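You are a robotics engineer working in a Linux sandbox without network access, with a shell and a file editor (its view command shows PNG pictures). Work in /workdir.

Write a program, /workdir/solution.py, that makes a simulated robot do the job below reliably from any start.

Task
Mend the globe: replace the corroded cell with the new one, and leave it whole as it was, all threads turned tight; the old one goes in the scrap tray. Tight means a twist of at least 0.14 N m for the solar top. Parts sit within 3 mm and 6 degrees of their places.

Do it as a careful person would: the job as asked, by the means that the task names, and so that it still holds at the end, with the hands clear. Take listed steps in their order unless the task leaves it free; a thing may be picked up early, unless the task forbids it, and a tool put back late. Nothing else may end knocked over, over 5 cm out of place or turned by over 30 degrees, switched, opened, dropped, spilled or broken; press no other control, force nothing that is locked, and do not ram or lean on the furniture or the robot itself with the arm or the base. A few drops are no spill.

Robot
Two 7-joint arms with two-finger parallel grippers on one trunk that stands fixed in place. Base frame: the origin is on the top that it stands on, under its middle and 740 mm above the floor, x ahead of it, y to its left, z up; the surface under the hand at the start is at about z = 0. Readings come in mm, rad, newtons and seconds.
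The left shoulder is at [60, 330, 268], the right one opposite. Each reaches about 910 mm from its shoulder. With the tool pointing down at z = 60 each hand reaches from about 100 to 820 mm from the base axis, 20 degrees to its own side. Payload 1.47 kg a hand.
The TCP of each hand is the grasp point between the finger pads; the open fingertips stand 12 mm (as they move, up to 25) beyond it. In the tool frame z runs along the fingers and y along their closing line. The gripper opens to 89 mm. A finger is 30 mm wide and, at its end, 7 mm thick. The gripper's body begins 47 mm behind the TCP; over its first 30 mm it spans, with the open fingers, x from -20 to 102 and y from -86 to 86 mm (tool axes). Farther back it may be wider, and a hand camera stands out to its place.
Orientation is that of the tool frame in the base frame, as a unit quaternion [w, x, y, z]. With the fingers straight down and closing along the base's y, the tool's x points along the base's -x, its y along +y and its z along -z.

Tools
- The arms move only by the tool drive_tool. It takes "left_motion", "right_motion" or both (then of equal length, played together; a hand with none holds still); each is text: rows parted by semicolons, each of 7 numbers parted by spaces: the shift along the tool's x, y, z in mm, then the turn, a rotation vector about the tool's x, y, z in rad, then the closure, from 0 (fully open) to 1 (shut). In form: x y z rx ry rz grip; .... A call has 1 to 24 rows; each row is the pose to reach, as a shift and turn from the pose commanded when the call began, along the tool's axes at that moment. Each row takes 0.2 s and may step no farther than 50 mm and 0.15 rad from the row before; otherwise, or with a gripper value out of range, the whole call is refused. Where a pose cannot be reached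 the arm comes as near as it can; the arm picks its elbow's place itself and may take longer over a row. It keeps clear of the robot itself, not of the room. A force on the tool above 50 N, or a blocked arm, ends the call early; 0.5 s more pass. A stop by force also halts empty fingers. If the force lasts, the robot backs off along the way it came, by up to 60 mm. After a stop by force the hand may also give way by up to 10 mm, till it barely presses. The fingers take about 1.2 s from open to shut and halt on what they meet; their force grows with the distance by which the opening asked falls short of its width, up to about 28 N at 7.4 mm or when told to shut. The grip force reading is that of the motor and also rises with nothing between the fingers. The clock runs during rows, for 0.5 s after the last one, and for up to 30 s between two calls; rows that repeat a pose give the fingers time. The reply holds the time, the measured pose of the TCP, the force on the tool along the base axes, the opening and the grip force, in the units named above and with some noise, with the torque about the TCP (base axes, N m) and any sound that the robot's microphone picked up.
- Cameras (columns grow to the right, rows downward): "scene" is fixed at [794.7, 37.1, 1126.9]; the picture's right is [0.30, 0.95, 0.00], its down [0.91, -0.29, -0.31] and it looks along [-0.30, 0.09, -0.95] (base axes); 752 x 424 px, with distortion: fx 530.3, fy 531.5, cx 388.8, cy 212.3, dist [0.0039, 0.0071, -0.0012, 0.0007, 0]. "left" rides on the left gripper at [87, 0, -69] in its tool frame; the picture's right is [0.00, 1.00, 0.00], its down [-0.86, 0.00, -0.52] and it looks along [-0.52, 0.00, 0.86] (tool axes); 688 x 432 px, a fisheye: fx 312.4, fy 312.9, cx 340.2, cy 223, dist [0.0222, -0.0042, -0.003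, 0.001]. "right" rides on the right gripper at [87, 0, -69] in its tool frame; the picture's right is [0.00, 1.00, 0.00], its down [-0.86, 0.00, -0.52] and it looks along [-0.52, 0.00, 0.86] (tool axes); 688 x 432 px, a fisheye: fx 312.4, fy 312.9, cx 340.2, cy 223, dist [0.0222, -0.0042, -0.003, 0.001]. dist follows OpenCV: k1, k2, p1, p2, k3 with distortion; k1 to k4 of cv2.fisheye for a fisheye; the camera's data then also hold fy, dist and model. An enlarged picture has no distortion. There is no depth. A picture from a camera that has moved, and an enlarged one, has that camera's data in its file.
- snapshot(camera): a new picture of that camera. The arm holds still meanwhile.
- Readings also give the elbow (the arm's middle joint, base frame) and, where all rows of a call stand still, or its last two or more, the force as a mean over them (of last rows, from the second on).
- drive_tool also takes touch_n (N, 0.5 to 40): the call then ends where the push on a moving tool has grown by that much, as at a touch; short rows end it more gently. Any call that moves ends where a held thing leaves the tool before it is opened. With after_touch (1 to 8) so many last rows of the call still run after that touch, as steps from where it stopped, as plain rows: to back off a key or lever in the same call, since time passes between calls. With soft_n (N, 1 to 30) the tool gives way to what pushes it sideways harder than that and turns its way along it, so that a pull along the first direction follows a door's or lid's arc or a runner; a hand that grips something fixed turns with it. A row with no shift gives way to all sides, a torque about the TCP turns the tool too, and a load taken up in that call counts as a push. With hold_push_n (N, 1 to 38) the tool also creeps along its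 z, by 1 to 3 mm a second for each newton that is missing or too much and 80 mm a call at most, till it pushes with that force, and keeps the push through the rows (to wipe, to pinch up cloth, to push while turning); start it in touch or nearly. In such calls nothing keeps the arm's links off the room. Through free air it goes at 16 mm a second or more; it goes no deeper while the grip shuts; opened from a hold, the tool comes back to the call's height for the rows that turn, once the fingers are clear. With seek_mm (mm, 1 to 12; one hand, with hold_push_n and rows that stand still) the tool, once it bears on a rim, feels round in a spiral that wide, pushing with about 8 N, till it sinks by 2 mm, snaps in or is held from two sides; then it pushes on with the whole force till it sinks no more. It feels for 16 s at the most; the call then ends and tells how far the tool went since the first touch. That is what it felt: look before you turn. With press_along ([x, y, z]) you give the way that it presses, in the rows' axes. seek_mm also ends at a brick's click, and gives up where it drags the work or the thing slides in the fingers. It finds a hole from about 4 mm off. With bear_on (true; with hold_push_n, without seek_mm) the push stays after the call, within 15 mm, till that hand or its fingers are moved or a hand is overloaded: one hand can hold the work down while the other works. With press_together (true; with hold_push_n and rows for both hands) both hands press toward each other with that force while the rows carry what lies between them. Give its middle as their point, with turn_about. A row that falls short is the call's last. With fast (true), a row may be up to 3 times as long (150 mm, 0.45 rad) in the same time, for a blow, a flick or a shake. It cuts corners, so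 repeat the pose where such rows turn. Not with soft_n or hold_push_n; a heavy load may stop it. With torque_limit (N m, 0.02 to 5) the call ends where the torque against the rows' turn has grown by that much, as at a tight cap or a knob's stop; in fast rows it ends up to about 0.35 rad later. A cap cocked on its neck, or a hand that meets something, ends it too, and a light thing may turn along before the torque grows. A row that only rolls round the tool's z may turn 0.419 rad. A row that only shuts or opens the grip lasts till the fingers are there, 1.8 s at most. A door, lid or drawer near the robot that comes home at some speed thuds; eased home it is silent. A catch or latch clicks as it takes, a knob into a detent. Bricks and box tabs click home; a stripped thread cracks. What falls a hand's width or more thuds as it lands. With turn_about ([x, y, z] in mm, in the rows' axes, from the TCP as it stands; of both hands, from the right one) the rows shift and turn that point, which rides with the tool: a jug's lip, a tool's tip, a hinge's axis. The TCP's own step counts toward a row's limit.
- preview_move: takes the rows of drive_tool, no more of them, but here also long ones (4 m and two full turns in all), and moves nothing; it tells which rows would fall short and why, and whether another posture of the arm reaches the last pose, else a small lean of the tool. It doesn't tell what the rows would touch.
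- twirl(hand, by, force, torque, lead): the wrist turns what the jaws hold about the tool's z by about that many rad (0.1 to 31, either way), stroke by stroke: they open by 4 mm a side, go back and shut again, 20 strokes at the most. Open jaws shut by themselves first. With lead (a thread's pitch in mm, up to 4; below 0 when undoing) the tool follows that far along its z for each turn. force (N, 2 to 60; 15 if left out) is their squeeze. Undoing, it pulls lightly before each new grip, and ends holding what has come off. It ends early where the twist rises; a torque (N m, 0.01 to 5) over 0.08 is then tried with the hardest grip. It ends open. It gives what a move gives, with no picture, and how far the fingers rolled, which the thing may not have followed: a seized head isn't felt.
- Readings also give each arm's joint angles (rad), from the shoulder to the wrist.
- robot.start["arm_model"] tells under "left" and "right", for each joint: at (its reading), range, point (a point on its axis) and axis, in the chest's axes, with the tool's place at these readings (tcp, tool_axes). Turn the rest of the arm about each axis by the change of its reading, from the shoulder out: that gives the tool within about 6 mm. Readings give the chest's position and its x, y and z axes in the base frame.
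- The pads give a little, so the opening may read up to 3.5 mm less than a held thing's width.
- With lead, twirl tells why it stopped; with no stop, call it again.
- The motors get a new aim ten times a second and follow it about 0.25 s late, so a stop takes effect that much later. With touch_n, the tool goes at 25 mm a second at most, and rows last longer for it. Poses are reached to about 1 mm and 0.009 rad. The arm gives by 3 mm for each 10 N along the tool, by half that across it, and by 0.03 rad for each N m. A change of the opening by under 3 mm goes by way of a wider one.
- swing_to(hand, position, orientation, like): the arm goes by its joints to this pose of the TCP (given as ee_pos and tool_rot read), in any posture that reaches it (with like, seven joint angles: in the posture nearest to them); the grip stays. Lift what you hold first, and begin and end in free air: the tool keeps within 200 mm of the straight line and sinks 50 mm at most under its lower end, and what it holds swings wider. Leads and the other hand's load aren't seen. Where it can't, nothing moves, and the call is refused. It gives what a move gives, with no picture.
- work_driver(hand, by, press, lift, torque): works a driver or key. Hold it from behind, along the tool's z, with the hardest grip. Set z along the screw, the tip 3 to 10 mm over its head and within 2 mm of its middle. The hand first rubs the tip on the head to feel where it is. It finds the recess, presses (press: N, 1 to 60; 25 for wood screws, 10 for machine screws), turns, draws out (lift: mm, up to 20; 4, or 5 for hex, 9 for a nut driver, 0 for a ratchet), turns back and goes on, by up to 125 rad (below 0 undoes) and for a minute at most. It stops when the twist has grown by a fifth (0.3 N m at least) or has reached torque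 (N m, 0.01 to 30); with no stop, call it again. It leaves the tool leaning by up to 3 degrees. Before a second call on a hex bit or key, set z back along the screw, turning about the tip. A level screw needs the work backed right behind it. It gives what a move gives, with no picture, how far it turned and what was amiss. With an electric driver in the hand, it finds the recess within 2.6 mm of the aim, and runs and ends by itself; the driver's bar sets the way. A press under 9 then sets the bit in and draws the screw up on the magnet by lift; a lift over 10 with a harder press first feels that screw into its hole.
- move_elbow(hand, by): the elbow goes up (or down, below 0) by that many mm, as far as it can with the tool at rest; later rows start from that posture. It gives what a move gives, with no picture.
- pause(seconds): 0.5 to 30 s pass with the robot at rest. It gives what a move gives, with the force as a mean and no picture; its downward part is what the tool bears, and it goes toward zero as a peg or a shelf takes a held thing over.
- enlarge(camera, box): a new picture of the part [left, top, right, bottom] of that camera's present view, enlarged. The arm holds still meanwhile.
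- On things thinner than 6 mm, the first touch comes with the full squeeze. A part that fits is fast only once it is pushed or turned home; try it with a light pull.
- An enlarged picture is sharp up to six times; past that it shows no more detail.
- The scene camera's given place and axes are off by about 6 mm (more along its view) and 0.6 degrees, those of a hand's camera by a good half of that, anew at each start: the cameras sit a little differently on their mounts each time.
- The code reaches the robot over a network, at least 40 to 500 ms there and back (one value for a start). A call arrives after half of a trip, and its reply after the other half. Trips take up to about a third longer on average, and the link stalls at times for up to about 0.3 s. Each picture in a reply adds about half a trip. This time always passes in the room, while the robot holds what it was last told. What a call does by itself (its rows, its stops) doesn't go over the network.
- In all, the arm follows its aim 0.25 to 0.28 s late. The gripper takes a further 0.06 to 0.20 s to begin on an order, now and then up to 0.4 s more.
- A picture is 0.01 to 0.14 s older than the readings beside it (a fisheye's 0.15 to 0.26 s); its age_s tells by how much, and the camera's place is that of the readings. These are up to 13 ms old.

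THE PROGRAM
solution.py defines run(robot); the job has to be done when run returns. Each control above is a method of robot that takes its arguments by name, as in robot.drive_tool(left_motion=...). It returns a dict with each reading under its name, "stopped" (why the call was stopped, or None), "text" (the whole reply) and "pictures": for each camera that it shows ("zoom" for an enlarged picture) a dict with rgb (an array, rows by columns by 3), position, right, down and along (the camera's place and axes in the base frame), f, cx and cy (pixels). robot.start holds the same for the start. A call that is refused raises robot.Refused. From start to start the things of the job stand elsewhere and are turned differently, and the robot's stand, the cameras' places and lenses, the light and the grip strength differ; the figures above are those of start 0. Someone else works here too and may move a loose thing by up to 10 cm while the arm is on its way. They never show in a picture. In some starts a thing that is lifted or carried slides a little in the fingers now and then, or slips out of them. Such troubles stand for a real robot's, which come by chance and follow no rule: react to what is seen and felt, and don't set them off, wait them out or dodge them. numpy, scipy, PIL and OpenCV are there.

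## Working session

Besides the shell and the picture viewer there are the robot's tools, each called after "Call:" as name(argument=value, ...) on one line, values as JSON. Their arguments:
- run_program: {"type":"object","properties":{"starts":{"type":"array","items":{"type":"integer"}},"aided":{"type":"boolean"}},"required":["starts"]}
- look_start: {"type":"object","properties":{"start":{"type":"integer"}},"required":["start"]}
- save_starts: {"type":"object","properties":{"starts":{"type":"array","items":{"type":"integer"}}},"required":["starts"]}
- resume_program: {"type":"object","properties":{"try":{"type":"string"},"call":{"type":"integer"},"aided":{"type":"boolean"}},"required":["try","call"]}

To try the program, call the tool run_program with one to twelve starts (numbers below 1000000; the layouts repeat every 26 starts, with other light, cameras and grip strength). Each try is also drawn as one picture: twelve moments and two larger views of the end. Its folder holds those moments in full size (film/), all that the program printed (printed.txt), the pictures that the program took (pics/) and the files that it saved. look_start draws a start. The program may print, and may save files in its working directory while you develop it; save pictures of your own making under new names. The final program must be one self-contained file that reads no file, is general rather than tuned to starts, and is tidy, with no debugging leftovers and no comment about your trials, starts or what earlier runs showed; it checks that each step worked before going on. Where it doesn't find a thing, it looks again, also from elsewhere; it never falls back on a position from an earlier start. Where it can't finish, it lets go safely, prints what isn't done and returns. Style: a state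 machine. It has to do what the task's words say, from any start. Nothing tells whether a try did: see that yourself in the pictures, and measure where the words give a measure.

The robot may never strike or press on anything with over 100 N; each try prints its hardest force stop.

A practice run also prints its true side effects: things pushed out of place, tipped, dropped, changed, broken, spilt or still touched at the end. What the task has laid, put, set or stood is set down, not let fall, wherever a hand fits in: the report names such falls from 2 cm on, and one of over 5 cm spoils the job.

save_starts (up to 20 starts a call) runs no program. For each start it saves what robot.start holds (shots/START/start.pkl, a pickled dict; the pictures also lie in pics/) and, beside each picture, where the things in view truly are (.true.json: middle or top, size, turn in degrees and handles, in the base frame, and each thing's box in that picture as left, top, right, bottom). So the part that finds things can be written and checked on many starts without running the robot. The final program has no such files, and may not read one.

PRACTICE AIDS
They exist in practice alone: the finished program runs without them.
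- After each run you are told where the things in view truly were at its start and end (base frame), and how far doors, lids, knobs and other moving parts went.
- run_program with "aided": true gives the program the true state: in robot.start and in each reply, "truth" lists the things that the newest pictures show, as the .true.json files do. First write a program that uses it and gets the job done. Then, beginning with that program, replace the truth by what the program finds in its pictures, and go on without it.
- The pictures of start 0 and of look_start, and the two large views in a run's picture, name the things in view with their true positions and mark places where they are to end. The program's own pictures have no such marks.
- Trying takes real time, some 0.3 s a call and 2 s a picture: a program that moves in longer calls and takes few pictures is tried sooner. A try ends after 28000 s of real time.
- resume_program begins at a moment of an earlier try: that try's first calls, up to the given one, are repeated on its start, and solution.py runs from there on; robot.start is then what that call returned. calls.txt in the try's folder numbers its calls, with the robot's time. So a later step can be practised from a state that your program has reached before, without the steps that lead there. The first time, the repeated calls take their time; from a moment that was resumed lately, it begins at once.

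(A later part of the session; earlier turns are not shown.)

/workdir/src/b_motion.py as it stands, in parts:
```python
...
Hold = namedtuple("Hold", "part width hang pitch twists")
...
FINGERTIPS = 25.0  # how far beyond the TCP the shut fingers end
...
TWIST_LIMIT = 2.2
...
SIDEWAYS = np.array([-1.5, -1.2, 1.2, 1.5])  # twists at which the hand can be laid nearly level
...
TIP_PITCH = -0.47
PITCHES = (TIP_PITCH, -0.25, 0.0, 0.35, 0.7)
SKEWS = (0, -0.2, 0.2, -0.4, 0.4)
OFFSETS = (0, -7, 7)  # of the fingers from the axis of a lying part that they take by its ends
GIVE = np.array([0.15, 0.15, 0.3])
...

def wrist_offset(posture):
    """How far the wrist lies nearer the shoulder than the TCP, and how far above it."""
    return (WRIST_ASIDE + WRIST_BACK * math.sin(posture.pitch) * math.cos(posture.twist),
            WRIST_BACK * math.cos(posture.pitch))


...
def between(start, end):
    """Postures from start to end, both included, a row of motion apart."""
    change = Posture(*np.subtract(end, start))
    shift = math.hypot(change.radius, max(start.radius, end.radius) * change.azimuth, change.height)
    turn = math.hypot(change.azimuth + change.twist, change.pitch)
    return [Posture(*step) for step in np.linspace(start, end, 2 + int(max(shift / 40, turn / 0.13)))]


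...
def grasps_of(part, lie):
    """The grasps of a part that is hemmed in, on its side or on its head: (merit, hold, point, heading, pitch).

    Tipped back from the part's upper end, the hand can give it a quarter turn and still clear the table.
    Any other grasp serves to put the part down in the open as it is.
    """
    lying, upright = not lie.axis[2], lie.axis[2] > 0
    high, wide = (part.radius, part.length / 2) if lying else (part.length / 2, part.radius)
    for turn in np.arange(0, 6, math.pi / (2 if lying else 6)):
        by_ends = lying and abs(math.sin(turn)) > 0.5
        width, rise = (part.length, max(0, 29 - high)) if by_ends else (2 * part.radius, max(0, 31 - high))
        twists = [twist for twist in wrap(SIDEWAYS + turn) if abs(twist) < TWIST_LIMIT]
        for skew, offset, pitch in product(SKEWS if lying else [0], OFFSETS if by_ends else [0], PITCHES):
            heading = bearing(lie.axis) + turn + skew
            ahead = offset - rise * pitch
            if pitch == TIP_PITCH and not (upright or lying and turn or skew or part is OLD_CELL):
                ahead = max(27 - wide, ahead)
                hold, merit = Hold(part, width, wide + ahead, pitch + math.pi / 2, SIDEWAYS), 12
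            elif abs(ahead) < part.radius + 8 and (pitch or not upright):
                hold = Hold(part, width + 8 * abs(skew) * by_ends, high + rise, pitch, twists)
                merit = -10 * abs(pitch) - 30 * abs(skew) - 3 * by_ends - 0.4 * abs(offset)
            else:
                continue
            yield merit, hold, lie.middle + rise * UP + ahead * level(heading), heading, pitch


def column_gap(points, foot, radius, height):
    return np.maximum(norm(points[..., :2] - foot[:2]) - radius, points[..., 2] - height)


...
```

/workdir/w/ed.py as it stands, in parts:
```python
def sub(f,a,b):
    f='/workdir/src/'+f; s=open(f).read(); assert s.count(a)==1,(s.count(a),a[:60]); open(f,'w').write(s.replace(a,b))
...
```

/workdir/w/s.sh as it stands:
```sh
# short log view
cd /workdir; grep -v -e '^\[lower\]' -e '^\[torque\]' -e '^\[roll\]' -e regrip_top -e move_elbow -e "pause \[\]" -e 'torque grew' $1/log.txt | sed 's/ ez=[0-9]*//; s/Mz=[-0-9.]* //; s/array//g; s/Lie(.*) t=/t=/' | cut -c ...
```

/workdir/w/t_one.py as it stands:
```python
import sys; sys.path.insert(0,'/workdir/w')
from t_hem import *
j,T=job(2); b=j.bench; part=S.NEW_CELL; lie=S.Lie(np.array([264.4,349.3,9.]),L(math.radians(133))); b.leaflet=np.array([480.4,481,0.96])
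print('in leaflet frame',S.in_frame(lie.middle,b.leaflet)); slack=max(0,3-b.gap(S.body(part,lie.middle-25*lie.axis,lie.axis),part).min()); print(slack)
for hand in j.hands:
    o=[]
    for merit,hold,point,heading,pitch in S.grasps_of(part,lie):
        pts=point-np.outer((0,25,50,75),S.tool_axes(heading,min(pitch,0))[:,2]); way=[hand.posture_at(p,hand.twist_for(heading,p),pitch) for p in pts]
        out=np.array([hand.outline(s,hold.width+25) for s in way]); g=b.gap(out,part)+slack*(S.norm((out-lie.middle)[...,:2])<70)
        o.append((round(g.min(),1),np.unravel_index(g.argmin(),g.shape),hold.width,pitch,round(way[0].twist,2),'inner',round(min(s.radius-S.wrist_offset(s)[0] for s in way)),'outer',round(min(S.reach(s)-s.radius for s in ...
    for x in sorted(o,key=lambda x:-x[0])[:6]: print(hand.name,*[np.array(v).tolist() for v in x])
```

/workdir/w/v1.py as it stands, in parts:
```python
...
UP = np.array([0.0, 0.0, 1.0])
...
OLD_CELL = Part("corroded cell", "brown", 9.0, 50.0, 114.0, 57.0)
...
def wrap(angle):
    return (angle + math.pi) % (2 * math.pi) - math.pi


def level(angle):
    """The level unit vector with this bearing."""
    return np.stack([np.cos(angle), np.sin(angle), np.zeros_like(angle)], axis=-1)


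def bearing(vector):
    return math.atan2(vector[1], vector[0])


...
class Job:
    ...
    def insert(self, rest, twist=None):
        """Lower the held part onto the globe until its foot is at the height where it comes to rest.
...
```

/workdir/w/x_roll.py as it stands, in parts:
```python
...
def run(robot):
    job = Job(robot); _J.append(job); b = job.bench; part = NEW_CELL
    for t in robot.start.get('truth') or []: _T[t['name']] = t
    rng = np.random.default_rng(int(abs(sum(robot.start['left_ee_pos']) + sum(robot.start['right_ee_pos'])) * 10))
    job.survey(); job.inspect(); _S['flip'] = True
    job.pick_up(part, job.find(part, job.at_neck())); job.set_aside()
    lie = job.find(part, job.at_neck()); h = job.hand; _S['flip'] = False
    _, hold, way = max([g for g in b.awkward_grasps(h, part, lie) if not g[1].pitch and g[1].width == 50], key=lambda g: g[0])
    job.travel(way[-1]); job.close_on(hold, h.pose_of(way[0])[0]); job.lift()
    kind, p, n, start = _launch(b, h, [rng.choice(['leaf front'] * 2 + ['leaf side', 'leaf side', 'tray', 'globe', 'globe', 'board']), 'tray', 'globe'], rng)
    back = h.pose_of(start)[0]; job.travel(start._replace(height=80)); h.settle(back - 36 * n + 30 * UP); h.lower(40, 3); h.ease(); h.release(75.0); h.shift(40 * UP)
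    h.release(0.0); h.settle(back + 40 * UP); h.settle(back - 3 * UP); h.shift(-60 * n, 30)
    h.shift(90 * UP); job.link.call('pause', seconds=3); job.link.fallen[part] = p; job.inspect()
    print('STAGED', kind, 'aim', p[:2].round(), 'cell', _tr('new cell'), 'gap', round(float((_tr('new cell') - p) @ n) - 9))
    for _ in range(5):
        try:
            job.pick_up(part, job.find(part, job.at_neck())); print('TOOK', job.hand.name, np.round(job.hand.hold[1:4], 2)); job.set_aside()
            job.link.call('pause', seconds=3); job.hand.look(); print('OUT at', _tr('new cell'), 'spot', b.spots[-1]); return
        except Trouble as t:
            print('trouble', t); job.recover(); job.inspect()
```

```bash
cd /workdir && for s in 2 5 9 7; do echo == $s; sh w/s.sh runs/065_start$s 200 | grep -A40 STAGED | grep -v -e ROOM -e inspect -e recover | sed 's/F=\[[^]]*\] //'; grep calibrate runs/065_start$s/log.txt | grep -o "ERR scrap tray[^]]*"; done
```

```text
== 2
PRINT STAGED globe aim [430.  43.] cell [433.  49.   9.] gap -15
[examine] new cell [439.97  41.37  25.  ] -> t=211.3 l p=[475.5  35.3 223.4] b=0.28 w=88.7 ERR new cell [0.33 2.1  0.  ] (([433.33,  51.1 ,   9.  ]), ([-0.94,  0.33, -0.  ])) tilt=9
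[close_on] ('new cell', 50.0, 29.0, -0.47) [427.92  35.62  29.  ] -0.47 -> None t=228.3 l p=[427.7  35.7  29.2] b=-1.24 w=50.1 
PRINT TOOK left [50.   29.   -0.47]
    > 231.7 drive_tool ['stopped in row 4 (left hand): the held thing left the tool; the commanded pose is now the measured one']
PRINT trouble the new cell slipped out of the hand
[examine] new cell [396.53  30.37  25.  ] -> t=259.4 l p=[433.6  23.8 181. ] b=0.40 w=88.9 ERR new cell [0.5  2.17 0.  ] (([391.5 ,  35.17,   9.  ]), ([ 0.96, -0.28,  0.  ])) tilt=9
[close_on] ('new cell', 50.0, 29.0, -0.25) [388.16  23.64  29.  ] -0.25 -> None t=277.0 l p=[388.5  23.8  29.4] b=-1.10 w=49.8 
PRINT TOOK left [50.   29.   -0.25]
[set_down] [ 340. -110.    0.] -> None t=290.5 l p=[ 339.  -108.3   88.8] b=-0.07 w=75.2 
PRINT OUT at [ 335. -102.    9.] spot [ 340. -110.    0.]
ERR scrap tray [-3.01 -2.55
== 5
PRINT STAGED tray aim [222. -86.] cell [231. -94.   9.] gap 3
[examine] new cell [229.86 -75.2   25.  ] -> t=184.0 r p=[255.4 -61.8 102.6] b=-0.01 w=88.8 ERR new cell [-1.59 -2.86  0.  ] (([229.41, -96.86,   9.  ]), ([-0.59, -0.8 , -0.  ])) ti
PRINT trouble the hand met something on its way down to the new cell
[examine] new cell [229.41 -96.86   9.  ] -> t=220.9 r p=[255.3 -57.4  99.7] b=-0.04 w=88.7 ERR new cell [-2.27 -0.74  0.  ] (([228.73, -94.74,   9.  ]), ([-0.61, -0.79, -0.  ])) ti
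PRINT trouble the hand met something on its way down to the new cell
[examine] new cell [228.73 -94.74   9.  ] -> t=255.5 r p=[258.8 -58.2 101.6] b=-0.02 w=88.9 ERR new cell [-2.07 -0.73  0.  ] (([228.93, -94.73,   9.  ]), ([-0.61, -0.79, -0.  ])) tilt=
[close_on] ('new cell', 50.0, 29.0, -0.25) [ 238.45 -102.04   29.  ] -0.25 -> None t=276.7 r p=[ 238.8 -102.5   30.3] b=-1.56 w=49.9 
PRINT TOOK right [50.   29.   -0.25]
[set_down] [ 310. -180.    0.] -> None t=291.7 r p=[ 310.5 -180.1   90.2] b=0.07 w=75.1 
PRINT OUT at [ 301. -186.    9.] spot [ 310. -180.    0.]
ERR scrap tray [-2.58 -2.04
== 9
PRINT STAGED leaf front aim [523. 425.] cell [529. 419.   9.] gap -1
[examine] new cell [522.89 417.72  25.  ] -> t=192.4 l p=[564.4 443.2 165.1] b=0.33 w=88.3 ERR new cell [-2.16  2.03  0.  ] (([526.84, 421.03,   9.  ]), ([-0.85, -0.52, -0.  ])) til
   GRIP (50.0, 29.0, 0.0) t=216.1 l p=[530.5 415.7  29.6] b=-1.20 w=0.0
PRINT trouble the fingers missed the new cell
[examine] new cell [526.84 421.03   9.  ] -> t=250.2 l p=[439.3 334.9 102.1] b=-2.17 w=88.9 ERR new cell [-1.91  2.57  0.  ] (([465.09, 371.57,   9.  ]), ([-0.55, -0.83, -0.  ])) ti
    > 273.1 drive_tool ['stopped in row 1 (left hand): the held thing left the tool; the commanded pose is now the measured one']
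   GRIP (53.2, 29.0, -0.47) t=273.1 l p=[477.4 355.8  34.3] b=-1.05 w=13.8
PRINT trouble the fingers missed the new cell
[examine] new cell [465.09 371.57   9.  ] -> t=302.3 l p=[447.2 352.3 124.4] b=-2.09 w=88.8 ERR new cell [-1.61  3.29  0.  ] (([467.39, 392.29,   9.  ]), ([-0.45, -0.89, -0.  ])) ti
[close_on] ('new cell', 53.2, 29.0, -0.25) [475.17 383.15  29.  ] -0.25 -> None t=321.7 l p=[476.2 384.2  29.9] b=-0.99 w=50.9 
PRINT TOOK left [53.2  29.   -0.25]
[set_down] [460. -40.   0.] -> None t=338.0 l p=[460.1 -41.   89.9] b=0.07 w=78.6 
PRINT OUT at [454. -36.   9.] spot [460. -40.   0.]
ERR scrap tray [-2.61 -2.5 
== 7
PRINT STAGED globe aim [308. -17.] cell [304. -18.   9.] gap -13
[examine] new cell [308.4  -17.61  25.  ] -> t=227.2 r p=[282.7  20.  223. ] b=1.02 w=88.8 ERR new cell [-1.14 -3.71  0.  ] (([302.86, -21.71,   9.  ]), ([-0.44,  0.9 ,  0.  ])) til
[close_on] ('new cell', 50.0, 29.0, -0.47) [317.56 -14.45  29.  ] -0.47 -> None t=245.3 r p=[317.3 -14.3  29.4] b=-0.43 w=49.9 
PRINT TOOK right [50.   29.   -0.47]
[set_down] [480.  20.   0.] -> None t=259.6 r p=[479.4  21.2  88.1] b=-0.07 w=74.8 
PRINT OUT at [471.  15.   9.] spot [480.  20.   0.]
ERR scrap tray [0.19 3.77
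ERR scrap tray [-2.1   3.61
```

```bash
cd /workdir && python - <<'E'
import sys; sys.path.insert(0,'w')
from ed import *
sub(B,"OFFSETS = (0, -7, 7)","OFFSETS = (0, -9, 9)")
between(B,"        width, rise = (part.length, max(0, 29","\n\ndef column_gap",'''        width = part.length if by_ends else 2 * part.radius
        twists = [twist for twist in wrap(SIDEWAYS + turn) if abs(twist) < TWIST_LIMIT]
        for skew, offset, pitch in product(SKEWS if lying else [0], OFFSETS if by_ends else [0], PITCHES):
            heading = bearing(lie.axis) + turn + skew
            rise = max(0, (finger_drop(width, pitch) + 2 if by_ends else 31) - high)
            ahead = np.clip(offset - rise * pitch, -part.radius - 6.5, part.radius + 6.5)
            if pitch == TIP_PITCH and not (upright or lying and turn or skew or part is OLD_CELL):
                ahead = max(27 - wide, ahead)
                hold, merit = Hold(part, width, wide + ahead, pitch + math.pi / 2, SIDEWAYS), 12
            else:
                hold = Hold(part, width + 8 * abs(skew) * by_ends, high + rise, pitch, twists)
                merit = -10 * abs(pitch) - 30 * abs(skew) - 3 * by_ends - 0.3 * abs(offset)
            if pitch or not upright:
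                yield merit, hold, lie.middle + rise * UP + ahead * level(heading), heading, pitch
''')
sub(B,"def wrist_offset(",'''def finger_drop(opening, pitch):
    """How far below the TCP the fingers' lowest edge is."""
    return (FINGERTIPS - (opening / 38) ** 3) * math.cos(pitch) + 15 * abs(math.sin(pitch))


def wrist_offset(''')
E
cat src/a_vision.py src/b_motion.py src/c_job.py > w/v1.py; python w/t_one.py w/v1.py | grep right | head -3; sed -i "s/\['leaf front'\] \* 2 + \['leaf side', 'leaf side',/['leaf front'] * 3 + ['leaf side',/" w/x_roll.py; sh w/build.sh dev w/x_roll.py
```

```text
right 7.7 [0, 2] 51.6 -0.47 2.81 inner 482 outer 112 -16.4
right 4.4 [0, 70] 51.6 -0.25 2.81 inner 545 outer 62 -14.2
right 1.6 [0, 2] 51.6 -0.47 2.81 inner 487 outer 106 -13.7
1763 solution.py
```

Call:
run_program(starts=[2,5,9,0,3,17,19], aided=true)

```text
start 2: the program ran to its end; ended at 335 s after 211 calls; force stops 0; side effects: none; picture: runs/066_start2/film.png
truly, at the start (base frame, mm): globe lantern middle [454.0, 111.0, 72.0], turned 61.0 degrees; new cell middle [315.0, 222.0, 25.0], turned 38.0 degrees; solar top middle [454.0, 111.0, 156.0], turned 61.0 degrees; scrap tray top [191.0, 26.0, 4.0], turned 37.0 degrees; globe lantern leaflet middle [390.0, 531.0, 133.0], turned 56.0 degrees; cell board middle [533.0, 311.0, 12.0], turned 29.0 degrees
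truly, at the end (base frame, mm): globe lantern middle [454.0, 111.0, 72.0], turned 61.0 degrees; new cell middle [340.0, -109.0, 9.0], turned -54.0 degrees; solar top middle [454.0, 111.0, 156.0], turned 61.0 degrees; scrap tray top [191.0, 26.0, 4.0], turned 37.0 degrees; scrap tray middle [191.0, 26.0, 14.0], turned 37.0 degrees
STAGED globe aim [430.  43.] cell [434.  49.   9.] gap -16
trouble the fingers missed the new cell
TOOK left [51.6  27.73 -0.25]
trouble the new cell slipped out of the hand
TOOK left [18. 31.  0.]
OUT at [ 340. -109.    9.] spot [ 340. -110.    0.]

start 5: the program ran to its end; ended at 258 s after 141 calls; force stops 0; side effects: none; picture: runs/066_start5/film.png
truly, at the start (base frame, mm): globe lantern middle [359.0, 51.0, 72.0], turned 21.0 degrees; new cell middle [403.0, 214.0, 25.0], turned 83.0 degrees; solar top middle [359.0, 51.0, 156.0], turned 21.0 degrees; scrap tray top [171.0, -63.0, 4.0], turned 50.0 degrees; globe lantern leaflet middle [384.0, 474.0, 133.0], turned 46.0 degrees; scrap tray middle [171.0, -63.0, 14.0], turned 50.0 degrees
truly, at the end (base frame, mm): globe lantern middle [359.0, 51.0, 72.0], turned 21.0 degrees; new cell middle [550.0, 55.0, 9.0], turned 166.0 degrees; solar top middle [359.0, 51.0, 156.0], turned 21.0 degrees; scrap tray top [171.0, -63.0, 4.0], turned 50.0 degrees; cell board middle [504.0, 232.0, 12.0], turned 39.0 degrees; scrap tray middle [171.0, -63.0, 14.0], turned 50.0 degrees
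STAGED leaf front aim [325. 278.] cell [333. 272.   9.] gap 1
TOOK left [51.6  27.73 -0.25]
OUT at [550.  55.   9.] spot [560.  50.   0.]

start 9: the program ran to its end; ended at 236 s after 124 calls; force stops 0; side effects: none; picture: runs/066_start9/film.png
truly, at the start (base frame, mm): globe lantern middle [376.0, 150.0, 72.0], turned 45.0 degrees; new cell middle [502.0, 25.0, 25.0], turned 157.0 degrees; solar top middle [376.0, 150.0, 156.0], turned 45.0 degrees; scrap tray top [245.0, -39.0, 4.0], turned 61.0 degrees; globe lantern leaflet middle [474.0, 509.0, 133.0], turned 30.0 degrees; scrap tray middle [245.0, -39.0, 14.0], turned 61.0 degrees; cell board middle [565.0, 204.0, 12.0], turned 37.0 degrees
truly, at the end (base frame, mm): globe lantern middle [376.0, 150.0, 72.0], turned 45.0 degrees; new cell middle [455.0, -34.0, 9.0], turned 140.0 degrees; solar top middle [376.0, 150.0, 156.0], turned 45.0 degrees; scrap tray top [245.0, -39.0, 4.0], turned 61.0 degrees; scrap tray middle [245.0, -39.0, 14.0], turned 61.0 degrees; cell board middle [565.0, 204.0, 12.0], turned 37.0 degrees
STAGED leaf front aim [523. 425.] cell [524. 415.   9.] gap 0
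TOOK left [50.   27.73 -0.25]
OUT at [455. -34.   9.] spot [460. -40.   0.]

start 0: the program ran to its end; ended at 596 s after 363 calls; force stops 0; side effects: none; picture: runs/066_start0/film.png
truly, at the start (base frame, mm): globe lantern middle [304.0, 105.0, 72.0], turned 70.0 degrees; new cell middle [600.0, 191.0, 25.0], turned 35.0 degrees; solar top middle [304.0, 105.0, 156.0], turned 70.0 degrees; scrap tray top [212.0, -86.0, 4.0], turned 68.0 degrees; cell board middle [427.0, 244.0, 12.0], turned 77.0 degrees; globe lantern leaflet middle [428.0, 511.0, 133.0], turned 46.0 degrees
truly, at the end (base frame, mm): globe lantern middle [304.0, 105.0, 72.0], turned 70.0 degrees; new cell middle [236.0, 114.0, 9.0], turned -2.0 degrees; solar top middle [304.0, 105.0, 156.0], turned 70.0 degrees; scrap tray top [212.0, -86.0, 4.0], turned 68.0 degrees; cell board middle [427.0, 244.0, 12.0], turned 77.0 degrees; scrap tray middle [212.0, -86.0, 14.0], turned 68.0 degrees; globe lantern leaflet middle [428.0, 511.0, 133.0], turned 46.0 degrees
STAGED globe aim [233. 109.] cell [236. 114.   9.] gap -12
trouble the new cell is nowhere to be seen
trouble the new cell is nowhere to be seen
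trouble the new cell is nowhere to be seen
trouble the new cell is nowhere to be seen
trouble the new cell is nowhere to be seen

start 3: the program crashed; ended at 166 s after 87 calls; force stops 0; side effects: none; picture: runs/066_start3/film.png
truly, at the start (base frame, mm): globe lantern middle [307.0, -13.0, 72.0], turned 33.0 degrees; new cell middle [176.0, 88.0, 25.0], turned -97.0 degrees; solar top middle [307.0, -13.0, 156.0], turned 33.0 degrees; scrap tray top [105.0, -108.0, 4.0], turned 63.0 degrees; cell board middle [424.0, 138.0, 12.0], turned 45.0 degrees; globe lantern leaflet middle [377.0, 407.0, 133.0], turned 45.0 degrees
truly, at the end (base frame, mm): globe lantern middle [307.0, -13.0, 72.0], turned 33.0 degrees; new cell middle [605.0, 237.0, 9.0], turned 167.0 degrees; solar top middle [307.0, -13.0, 156.0], turned 33.0 degrees; scrap tray top [105.0, -108.0, 4.0], turned 63.0 degrees; cell board middle [424.0, 138.0, 12.0], turned 45.0 degrees; globe lantern leaflet middle [387.0, 411.0, 133.0], turned 46.0 degrees
Traceback (most recent call last):
  File "solution.py", line 1752, in run
    job.travel(way[-1]); job.close_on(hold, h.pose_of(way[0])[0]); job.lift()
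                                                                   ~~~~~~~~^^
  File "solution.py", line 1468, in lift
    self.hand.shift(55 * self.hand.retreat, 8)
    ~~~~~~~~~~~~~~~^^^^^^^^^^^^^^^^^^^^^^^^^^^
  File "solution.py", line 588, in shift
    reply = self.drive([stride * (row + 1) for row in range(min(24, count - done))], **options)
  File "solution.py", line 554, in drive
    raise Trouble(f"the {self.hold.part.name} slipped out of the hand")
<run_path>.Trouble: the new cell slipped out of the hand

start 17: the program crashed; ended at 133 s after 72 calls; force stops 0; side effects: none; picture: runs/066_start17/film.png
truly, at the start (base frame, mm): globe lantern middle [267.0, -1.0, 72.0], turned 68.0 degrees; new cell middle [441.0, 143.0, 33.0], turned 131.0 degrees; solar top middle [267.0, -1.0, 156.0], turned 68.0 degrees; scrap tray top [99.0, -114.0, 4.0], turned 34.0 degrees; cell board middle [398.0, 162.0, 12.0], turned 44.0 degrees; globe lantern leaflet middle [369.0, 409.0, 133.0], turned 38.0 degrees; scrap tray middle [99.0, -114.0, 14.0], turned 34.0 degrees
truly, at the end (base frame, mm): globe lantern middle [267.0, -1.0, 72.0], turned 68.0 degrees; new cell middle [391.0, 24.0, 9.0], turned -135.0 degrees; solar top middle [267.0, -1.0, 156.0], turned 68.0 degrees; scrap tray top [99.0, -114.0, 4.0], turned 34.0 degrees; cell board middle [398.0, 162.0, 12.0], turned 44.0 degrees; globe lantern leaflet middle [369.0, 409.0, 133.0], turned 38.0 degrees; scrap tray middle [99.0, -114.0, 14.0], turned 34.0 degrees
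Traceback (most recent call last):
  File "solution.py", line 1752, in run
    job.travel(way[-1]); job.close_on(hold, h.pose_of(way[0])[0]); job.lift()
                         ~~~~~~~~~~~~^^^^^^^^^^^^^^^^^^^^^^^^^^^^
  File "solution.py", line 1678, in _g
    r = f(self, *a, **k); h = self if cls is Hand else self.hand
  File "solution.py", line 1460, in close_on
    hand.grip()
    ~~~~~~~~~^^
  File "solution.py", line 1695, in _grip
    try: _gr(self)
         ~~~^^^^^^
  File "solution.py", line 607, in grip
    raise Trouble(f"the fingers missed the {self.hold.part.name}")
<run_path>.Trouble: the fingers missed the new cell

start 19: the program ran to its end; ended at 222 s after 126 calls; force stops 0; side effects: none; picture: runs/066_start19/film.png
truly, at the start (base frame, mm): globe lantern middle [358.0, 172.0, 72.0], turned 48.0 degrees; new cell middle [415.0, 22.0, 25.0], turned 175.0 degrees; solar top middle [358.0, 172.0, 156.0], turned 48.0 degrees; scrap tray top [229.0, -24.0, 4.0], turned 69.0 degrees; scrap tray middle [229.0, -24.0, 14.0], turned 69.0 degrees; globe lantern leaflet middle [485.0, 513.0, 133.0], turned 42.0 degrees
truly, at the end (base frame, mm): globe lantern middle [358.0, 172.0, 72.0], turned 48.0 degrees; new cell middle [419.0, -15.0, 9.0], turned 158.0 degrees; solar top middle [358.0, 172.0, 156.0], turned 48.0 degrees; scrap tray top [229.0, -24.0, 4.0], turned 69.0 degrees; scrap tray middle [229.0, -24.0, 14.0], turned 69.0 degrees; cell board middle [587.0, 208.0, 12.0], turned 27.0 degrees
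STAGED globe aim [416. 215.] cell [417. 215.   9.] gap -8
TOOK left [50.   29.05 -0.47]
OUT at [419. -15.   9.] spot [430. -20.   0.]
```

```bash
cd /workdir && cp w/final_055.py solution.py
```

```text
(no output)
```

```bash
cd /workdir && ls runs | tail -12 && cmp solution.py w/final_055.py; diff -u src_bak_055/c_job.py src/c_job.py; diff -u src_bak_055/b_motion.py src/b_motion.py; diff -u src_bak_055/a_vision.py src/a_vision.py
```

```text
065_start20
065_start4
065_start5
065_start7
065_start9
066_start0
066_start17
066_start19
066_start2
066_start3
066_start5
066_start9
--- src_bak_055/c_job.py	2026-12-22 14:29:11.023407808 +0000
+++ src/c_job.py	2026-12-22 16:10:32.505547323 +0000
@@ -385,6 +385,11 @@
         if norm(hand.position - hand.pose_of(hand.rest)[0]) > 20:
             self.travel(hand.rest, hand)
 
+    def make_way_for(self, hand):
+        for other in self.hands:
+            if other is not hand:
+                self.park(other)
+
     def take_hand(self, first, then=None):
         """Go on with the hand that best reaches a point, and if it can another one, too."""
         def cost(hand):
@@ -396,9 +401,7 @@
 
         if self.hand is None or not self.hand.loaded:
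             self.hand = min(self.hands, key=cost)
-        for other in self.hands:
-            if other is not self.hand:
-                self.park(other)
+        self.make_way_for(self.hand)
         if not self.hand.calibrated and self.bench.strain(self.hand, self.at_neck()) < STRAIN_LIMIT:
             self.calibrate()
 
@@ -414,9 +417,7 @@
         """Lists of new views: at first none, then from one place over the table after another."""
         yield []
         for (radius, azimuth, twist), hand in product(((430, 0.7, 0), (480, 0.1, 0), (260, 1.2, -1.2)), self.hands):
-            for other in self.hands:
-                if other is not hand:
-                    self.park(other)
+            self.make_way_for(hand)
             hand.release()
             self.travel(Posture(radius, hand.side * azimuth, 370, hand.side * twist, 0), hand)
             yield [hand.look(), self.link.look("scene")]
@@ -606,24 +607,36 @@
         raise Trouble(f"the {part.name} can't be stood upright in the open")
 
     def pick_up(self, part, lie):
-        """Pick up a part: from straight above if it stands upright and clear of the globe, else as best it can be.
-
-        After an attempt that fails, the next best grasp is taken.
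-        """
+        """Pick up a part: from straight above if it stands upright and clear of the globe, else as best it can be."""
         hand, bench, hold = self.hand, self.bench, upright_hold(part)
         foot = lie.middle - part.length / 2 * UP
         way = [hand.posture_at(foot + (part.grasp + rise) * UP, hand.posture.twist) for rise in (0, 25, 50)]
         room = min(bench.globe_gap(hand.outline(posture, hold.width + FINGER_ROOM)).min() for posture in way)
         failed, self.attempts = self.attempts, self.attempts + 1
         if lie.axis[2] <= 0 or room < 0 or failed > 2:
-            grasps = sorted(bench.awkward_grasps(hand, part, lie), key=lambda grasp: -grasp[0])
+            grasp = self.reach_for(part, lie, failed)
+            if grasp:
+                hold, way = grasp
+            elif lie.axis[2] <= 0:
+                raise Trouble(f"neither hand has room to take the {part.name} where it lies")
+        self.close_on(hold, self.hand.pose_of(way[0])[0], way[0].pitch)
+        self.lift()
+
+    def reach_for(self, part, lie, failed):
+        """Bring this hand, or else the other, to the start of an awkward grasp; return its hold and way, or None.
+
+        After each attempt that has failed, the next best grasp is taken.
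+        """
+        for hand in sorted(self.hands, key=lambda one: one is not self.hand):
+            grasps = sorted(self.bench.awkward_grasps(hand, part, lie), key=lambda grasp: -grasp[0])
             if grasps:
                 _, hold, way = grasps[failed % len(grasps)]
+                self.make_way_for(hand)
+                self.hand = hand
+                hand.release(hold.width + FINGER_ROOM)
                 self.travel(way[-1])
-            elif lie.axis[2] <= 0:
-                raise Trouble(f"the hand has no room to take the {part.name} where it lies")
-        self.close_on(hold, hand.pose_of(way[0])[0], way[0].pitch)
-        self.lift()
+                return hold, way
+        return None
 
     def set_down(self, place):
         """Set the held part on a place, by touch."""
--- src_bak_055/b_motion.py	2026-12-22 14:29:11.023351348 +0000
+++ src/b_motion.py	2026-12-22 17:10:31.253878731 +0000
@@ -20,9 +20,11 @@
 TWIST_LIMIT = 2.2
 TWISTS = np.linspace(-TWIST_LIMIT, TWIST_LIMIT, 37)
 SIDEWAYS = np.array([-1.5, -1.2, 1.2, 1.5])  # twists at which the hand can be laid nearly level
+UTMOST_TWIST = 2.9
 TIP_PITCH = -0.47
-REACH_PITCH = 0.7
-SKEWS = (0, -0.4, 0.4)
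+PITCHES = (TIP_PITCH, -0.25, 0.0, 0.35, 0.7)
+SKEWS = (0, -0.2, 0.2, -0.4, 0.4)
+OFFSETS = (0, -9, 9)  # of the fingers from the axis of a lying part that they take by its ends
 GIVE = np.array([0.15, 0.15, 0.3])
 
 
@@ -35,6 +37,11 @@
     return np.column_stack([forward, np.cross(forward, UP), -UP]) @ turned([0, pitch, 0])
 
 
+def finger_drop(opening, pitch):
+    """How far below the TCP the fingers' lowest edge is."""
+    return (FINGERTIPS - (opening / 38) ** 3) * math.cos(pitch) + 15 * abs(math.sin(pitch))
+
+
 def wrist_offset(posture):
     """How far the wrist lies nearer the shoulder than the TCP, and how far above it."""
     return (WRIST_ASIDE + WRIST_BACK * math.sin(posture.pitch) * math.cos(posture.twist),
@@ -271,6 +278,32 @@
 Lie = namedtuple("Lie", "middle axis")
 
 
+def grasps_of(part, lie):
+    """The grasps of a part that is hemmed in, on its side or on its head: (merit, hold, point, heading, pitch).
+
+    Tipped back from the part's upper end, the hand can give it a quarter turn and still clear the table.
+    Any other grasp serves to put the part down in the open as it is.
+    """
+    lying, upright = not lie.axis[2], lie.axis[2] > 0
+    high, wide = (part.radius, part.length / 2) if lying else (part.length / 2, part.radius)
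+    for turn in np.arange(0, 6, math.pi / (2 if lying else 6)):
+        by_ends = lying and abs(math.sin(turn)) > 0.5
+        width = part.length if by_ends else 2 * part.radius
+        twists = [twist for twist in wrap(SIDEWAYS + turn) if abs(twist) < TWIST_LIMIT]
+        for skew, offset, pitch in product(SKEWS if lying else [0], OFFSETS if by_ends else [0], PITCHES):
+            heading = bearing(lie.axis) + turn + skew
+            rise = max(0, (finger_drop(width, pitch) + 2 if by_ends else 31) - high)
+            ahead = np.clip(offset - rise * pitch, -part.radius - 6.5, part.radius + 6.5)
+            if pitch == TIP_PITCH and not (upright or lying and turn or skew or part is OLD_CELL):
+                ahead = max(27 - wide, ahead)
+                hold, merit = Hold(part, width, wide + ahead, pitch + math.pi / 2, SIDEWAYS), 12
+            else:
+                hold = Hold(part, width + 8 * abs(skew) * by_ends, high + rise, pitch, twists)
+                merit = -10 * abs(pitch) - 30 * abs(skew) - 3 * by_ends - 0.3 * abs(offset)
+            if pitch or not upright:
+                yield merit, hold, lie.middle + rise * UP + ahead * level(heading), heading, pitch
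+
+
 def column_gap(points, foot, radius, height):
     return np.maximum(norm(points[..., :2] - foot[:2]) - radius, points[..., 2] - height)
 
@@ -387,35 +420,20 @@
         return max(options)[1]
 
     def awkward_grasps(self, hand, part, lie):
-        """The grasps, each as (merit, hold, way out), of a part that is hemmed in, on its side or on its head.
-
-        Tipped back from the part's upper end, the hand can give it a quarter turn and still clear the table.
-        Any other grasp serves to put the part down in the open as it is.
-        """
-        lying, upright = not lie.axis[2], lie.axis[2] > 0
-        high, wide = (part.radius, part.length / 2) if lying else (part.length / 2, part.radius)
-        rise = max(0, 31 - high)
+        """Those of a part's grasps that a hand has reach and room for, each as (merit, hold, way out)."""
+        # The fingertips may come as near to the things as the part itself lies.
+        slack = max(0, 3 - self.gap(body(part, lie.middle - part.length / 2 * lie.axis, lie.axis), part).min())
         grasps = []
-        turns, skews = np.arange(0, 6, math.pi / (2 if lying else 6)), SKEWS if lying else [0]
-        for turn, skew, pitch in product(turns, skews, [TIP_PITCH, REACH_PITCH] + [0.0] * (not upright)):
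-            heading = bearing(lie.axis) + turn + skew
-            ahead = -rise * pitch
-            width = part.length if lying and abs(math.sin(turn)) > 0.5 else 2 * part.radius
-            if pitch < 0 and not (upright or lying and turn or skew or part is OLD_CELL):
-                ahead = max(27 - wide, ahead)
-                hold, merit = Hold(part, width, wide + ahead, pitch + math.pi / 2, SIDEWAYS), 12
-            else:
-                twists = [twist for twist in wrap(SIDEWAYS + turn) if abs(twist) < TWIST_LIMIT]
-                hold = Hold(part, width, high + rise, pitch, twists)
-                merit = -10 * abs(pitch) - 30 * abs(skew) - 3 * (width == part.length)
-            points = (lie.middle + rise * UP + ahead * level(heading)
-                      - np.outer((0, 25, 50, 75), tool_axes(heading, min(pitch, 0))[:, 2]))
+        for merit, hold, point, heading, pitch in grasps_of(part, lie):
+            points = point - np.outer((0, 25, 50, 75), tool_axes(heading, min(pitch, 0))[:, 2])
             way = [hand.posture_at(point, hand.twist_for(heading, point), pitch) for point in points]
-            if all(abs(step.twist) < TWIST_LIMIT and wrist_offset(step)[0] + 110 < step.radius < reach(step)
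+            if all(abs(step.twist) < UTMOST_TWIST and wrist_offset(step)[0] + 110 < step.radius < reach(step)
                    for step in way):
-                room = self.room(hand, way, width + FINGER_ROOM, part)
+                outline = np.array([hand.outline(step, hold.width + FINGER_ROOM) for step in way])
+                room = (self.gap(outline, part) + slack * (norm((outline - lie.middle)[..., :2]) < 70)).min()
+                twist = abs(way[0].twist)
                 if room > 0:
-                    grasps.append((merit + min(room, 15) - abs(abs(way[0].twist) - 1.2), hold, way))
+                    grasps.append((merit + min(room, 15) - abs(twist - 1.2) - 25 * (twist > TWIST_LIMIT), hold, way))
         return grasps
 
     def route(self, hand, goal):
```

```bash
cd /workdir && cat w/x_roll.py; for s in 3 17; do echo == $s; sh w/s.sh runs/066_start$s | head -40; done
```

```text
# ======================= practice only: roll the new cell against something, then fetch it out
_S = dict(flip=False)
_te = Job.tell_ends
def _tell(self, part, lie, view):
    return lie._replace(axis=-lie.axis) if _S['flip'] else _te(self, part, lie, view)
Job.tell_ends = _tell
def _L(a): return level(np.array(a))
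def _targets(b, kind, rng):
    for _ in range(60):
        if kind.startswith('leaf') and b.leaflet is not None:
            o = at_height(b.leaflet, 0); u, v = _L(b.leaflet[2]), _L(b.leaflet[2] + math.pi / 2); s = rng.choice([-1, 1])
            yield (o + rng.uniform(-190, 190) * u, -v) if kind == 'leaf front' else (o + s * 210 * u + rng.uniform(25, 70) * v, s * u)
        elif kind == 'globe':
            n = _L(rng.uniform(0, 6.28)); yield b.globe + 72 * n, n
        elif kind in ('tray', 'board') and {'tray': TRAY, 'board': BOARD}[kind] in b.boxes:
            box = {'tray': TRAY, 'board': BOARD}[kind]; pose = b.boxes[box]; q = rng.integers(4); a = pose[2] + q * math.pi / 2
            yield at_height(pose, 0) + (box.length, box.width)[q % 2] / 2 * _L(a) + rng.uniform(-20, 20) * _L(a + math.pi / 2), _L(a)
def _launch(b, h, kinds, rng):
    for kind in kinds:
        for p, n in _targets(b, kind, rng):
            for d, s in product((36, 48, 60, 80), (1, -1)):
                pts = [p + (d + r) * n + 31 * UP for r in (0, 30, 60)]; way = [h.posture_at(q, h.twist_for(bearing(s * n), q)) for q in pts]
                if max(abs(w.twist) for w in way) < 2.2 and max(b.strain(h, q) for q in pts) < 10 and b.room(h, way, 75) > 2: return kind, p, n, way[-1]
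def run(robot):
    job = Job(robot); _J.append(job); b = job.bench; part = NEW_CELL
    for t in robot.start.get('truth') or []: _T[t['name']] = t
    rng = np.random.default_rng(int(abs(sum(robot.start['left_ee_pos']) + sum(robot.start['right_ee_pos'])) * 10))
    job.survey(); job.inspect(); _S['flip'] = True
    job.pick_up(part, job.find(part, job.at_neck())); job.set_aside()
    lie = job.find(part, job.at_neck()); h = job.hand; _S['flip'] = False
    _, hold, way = max([g for g in b.awkward_grasps(h, part, lie) if not g[1].pitch and g[1].width == 50], key=lambda g: g[0])
    job.travel(way[-1]); job.close_on(hold, h.pose_of(way[0])[0]); job.lift()
    kind, p, n, start = _launch(b, h, [rng.choice(['leaf front'] * 3 + ['leaf side', 'tray', 'globe', 'globe', 'board']), 'tray', 'globe'], rng)
    back = h.pose_of(start)[0]; job.travel(start._replace(height=80)); h.settle(back - 36 * n + 30 * UP); h.lower(40, 3); h.ease(); h.release(75.0); h.shift(40 * UP)
    h.release(0.0); h.settle(back + 40 * UP); h.settle(back - 3 * UP); h.shift(-60 * n, 30)
    h.shift(90 * UP); job.link.call('pause', seconds=3); job.link.fallen[part] = p; job.inspect()
    print('STAGED', kind, 'aim', p[:2].round(), 'cell', _tr('new cell'), 'gap', round(float((_tr('new cell') - p) @ n) - 9))
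    for _ in range(5):
        try:
            job.pick_up(part, job.find(part, job.at_neck())); print('TOOK', job.hand.name, np.round(job.hand.hold[1:4], 2)); job.set_aside()
            job.link.call('pause', seconds=3); job.hand.look(); print('OUT at', _tr('new cell'), 'spot', b.spots[-1]); return
        except Trouble as t:
            print('trouble', t); job.recover(); job.inspect()
== 3
[survey] -> inspect  ERR globe lantern [-1.75 -4.72] leaf=[442.6  329.8    0.77] boxes={'scrap tray': ([  97.64, -106.55,    1.09]), 'cell board': ([421.97, 136.85,   2.36])} parts={'new cell': ([179.
[calibrate] -> None t=43.3 r p=[293.7   6.5 249.5] b=-1.98 F=[ 0.5  0.5 -0.4] w=89.0 ERR scrap tray [-2.47 -3.98] mount=[-1.32  2.01 -6.74] [ 0.04 -0.12  0.18]
[inspect] -> take_off_top t=47.0 r p=[278.2  -1.6 250.2] b=-1.35 F=[ 0.4  0.6 -0.9] w=89.0 ERR globe lantern [-0.98 -1.48] g=[306.02 -14.48] crown=solar top
[calibrate] -> None t=78.5 l p=[330.4  -9.8 250. ] b=-1.98 F=[-0.7  0.2 -0.1] w=88.8 ERR scrap tray [-4.17 -0.84] mount=[-0.48 -0.16  0.14] [0.03 0.   0.16]
[examine] new cell [179.32  85.16  25.  ] -> t=87.8 l p=[180.8  90.9 110.3] b=-2.21 F=[ 0.5 -0.4 -1.1] w=88.8 ERR new cell [ 0.61 -0.8   0.  ] (([176.61,  87.2 ,  25.  ]), ([-0., -0., -1.])) tilt=0
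   ROOM new cell 31.1 globe 43.3
[close_on] ('new cell', 18.0, 27.0, 1.1) [158.61  87.2   31.  ] -0.47 -> None t=103.5 l p=[158.5  87.7  30.7] b=-1.96 F=[-0.2 -0.8  0.2] w=18.3 
    > 116.8 drive_tool ['the left upper arm leant on something, up to 32 N', 'hardest press of base, trunk or arm so far: 32 N']
    > 122.2 drive_tool ['hardest press of base, trunk or arm so far: 32 N']
    > 123.5 drive_tool ['hardest press of base, trunk or arm so far: 32 N']
    > 124.3 drive_tool ['hardest press of base, trunk or arm so far: 32 N']
    > 125.6 drive_tool ['hardest press of base, trunk or arm so far: 32 N']
    > 127.1 drive_tool ['hardest press of base, trunk or arm so far: 32 N']
[set_down] [600. 220.   0.] -> None t=127.1 l p=[600.  220.   86.8] b=1.50 F=[ 0.3 -0.1  0.1] w=42.7 
    > 128.8 drive_tool ['hardest press of base, trunk or arm so far: 32 N']
    > 132.3 drive_tool ['hardest press of base, trunk or arm so far: 32 N']
    > 135.9 swing_to ['hardest press of base, trunk or arm so far: 32 N']
   UNWOUND [-2.14 -0.82  2.59  1.7  -0.71  1.19  2.27] [ 0.5   0.39  0.14  1.49 -1.06  1.75  2.02] [598.3 219.2 350.3]
    > 140.6 drive_tool ['hardest press of base, trunk or arm so far: 32 N']
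    > 141.7 pause ['hardest press of base, trunk or arm so far: 32 N']
    > 144.9 drive_tool ['hardest press of base, trunk or arm so far: 32 N']
    > 146.1 pause ['hardest press of base, trunk or arm so far: 32 N']
[examine] new cell [600. 220.  25.] -> t=146.1 l p=[605.5 229.4 111.9] b=1.34 F=[-1.2  0.2 -0.5] w=88.8 ERR new cell [-2.43 -1.05  0.  ] (([600.57, 223.95,   9.  ]), ([-0.25, -0.97, -0.  ])) tilt=90
    > 150.2 drive_tool ['hardest press of base, trunk or arm so far: 32 N']
    > 151.5 drive_tool ['hardest press of base, trunk or arm so far: 32 N']
    > 152.6 drive_tool ['hardest press of base, trunk or arm so far: 32 N']
    > 153.6 drive_tool ['hardest press of base, trunk or arm so far: 32 N']
    > 157.3 drive_tool ['hardest press of base, trunk or arm so far: 32 N']
    > 158.4 drive_tool ['hardest press of base, trunk or arm so far: 32 N']
    > 159.4 drive_tool ['hardest press of base, trunk or arm so far: 32 N']
    > 160.5 drive_tool ['hardest press of base, trunk or arm so far: 32 N']
    > 162.6 drive_tool ['hardest press of base, trunk or arm so far: 32 N']
[close_on] ('new cell', 50.0, 24.72, 0.0) [600.57 223.95  24.72] -> None t=162.6 l p=[600.6 223.9  25.1] b=-0.05 F=[ 0.4 -0.7  0.2] w=50.3 
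    > 165.4 drive_tool ['hardest press of base, trunk or arm so far: 32 N', 'stopped in row 7 (left hand): the held thing left the tool; the commanded pose is now the measured one']
== 17
[survey] -> inspect  ERR globe lantern [3.71 0.7 ] leaf=[423.   328.4    0.65] boxes={'scrap tray': ([ 101.52, -112.04,    0.62]), 'cell board': ([392.42, 157.84,   2.33])} parts={'new cell': ([437.32
[calibrate] -> None t=42.2 r p=[255.1  20.5 248.4] b=-1.98 F=[-0.6  0.4  0.6] w=88.4 ERR scrap tray [-2.57 -2.32] mount=[ 1.78 -0.62  7.71] [-0.01 -0.14  0.1 ]
[inspect] -> take_off_top t=47.8 r p=[254.1 -26.9 250.3] b=0.00 F=[ 0.  -0.1  0. ] w=88.4 ERR globe lantern [ 0.99 -0.72] g=[267.99  -1.72] crown=solar top
[examine] new cell [437.32 138.56  25.  ] -> t=57.7 r p=[443.4 134.1 112. ] b=1.72 F=[ 0.   0.1 -0.5] w=88.4 ERR new cell [ 1.11 -1.17  0.  ] (([442.11, 141.83,  33.  ]), ([-0., -0., -1.])) tilt=0
   ROOM new cell 23.7 globe 86.2
[close_on] ('new cell', 18.0, 27.0, 1.1) [451.11 126.24  39.  ] -0.47 -> None t=82.8 r p=[450.7 126.3  39.3] b=-1.91 F=[0.  0.5 0.3] w=17.8 
[set_down] [470. -30.   0.] -> None t=102.2 r p=[468.7 -33.   86.5] b=1.20 F=[-0.1 -0.3  0.4] w=42.3 
[examine] new cell [470. -30.  25.] -> t=113.6 r p=[471.6 -20.6 112.9] b=0.98 F=[-0.3  0.4 -0.1] w=88.8 ERR new cell [-0.59 -2.73  0.  ] (([466.41, -27.73,   9.  ]), ([ 0.27, -0.96, -0.  ])) tilt=90
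   GRIP (50.0, 24.721971132818194, 0.0) t=132.7 r p=[465.7 -27.7  25. ] b=-0.37 F=[ 0.2 -0.5  0.1] w=0.0
```

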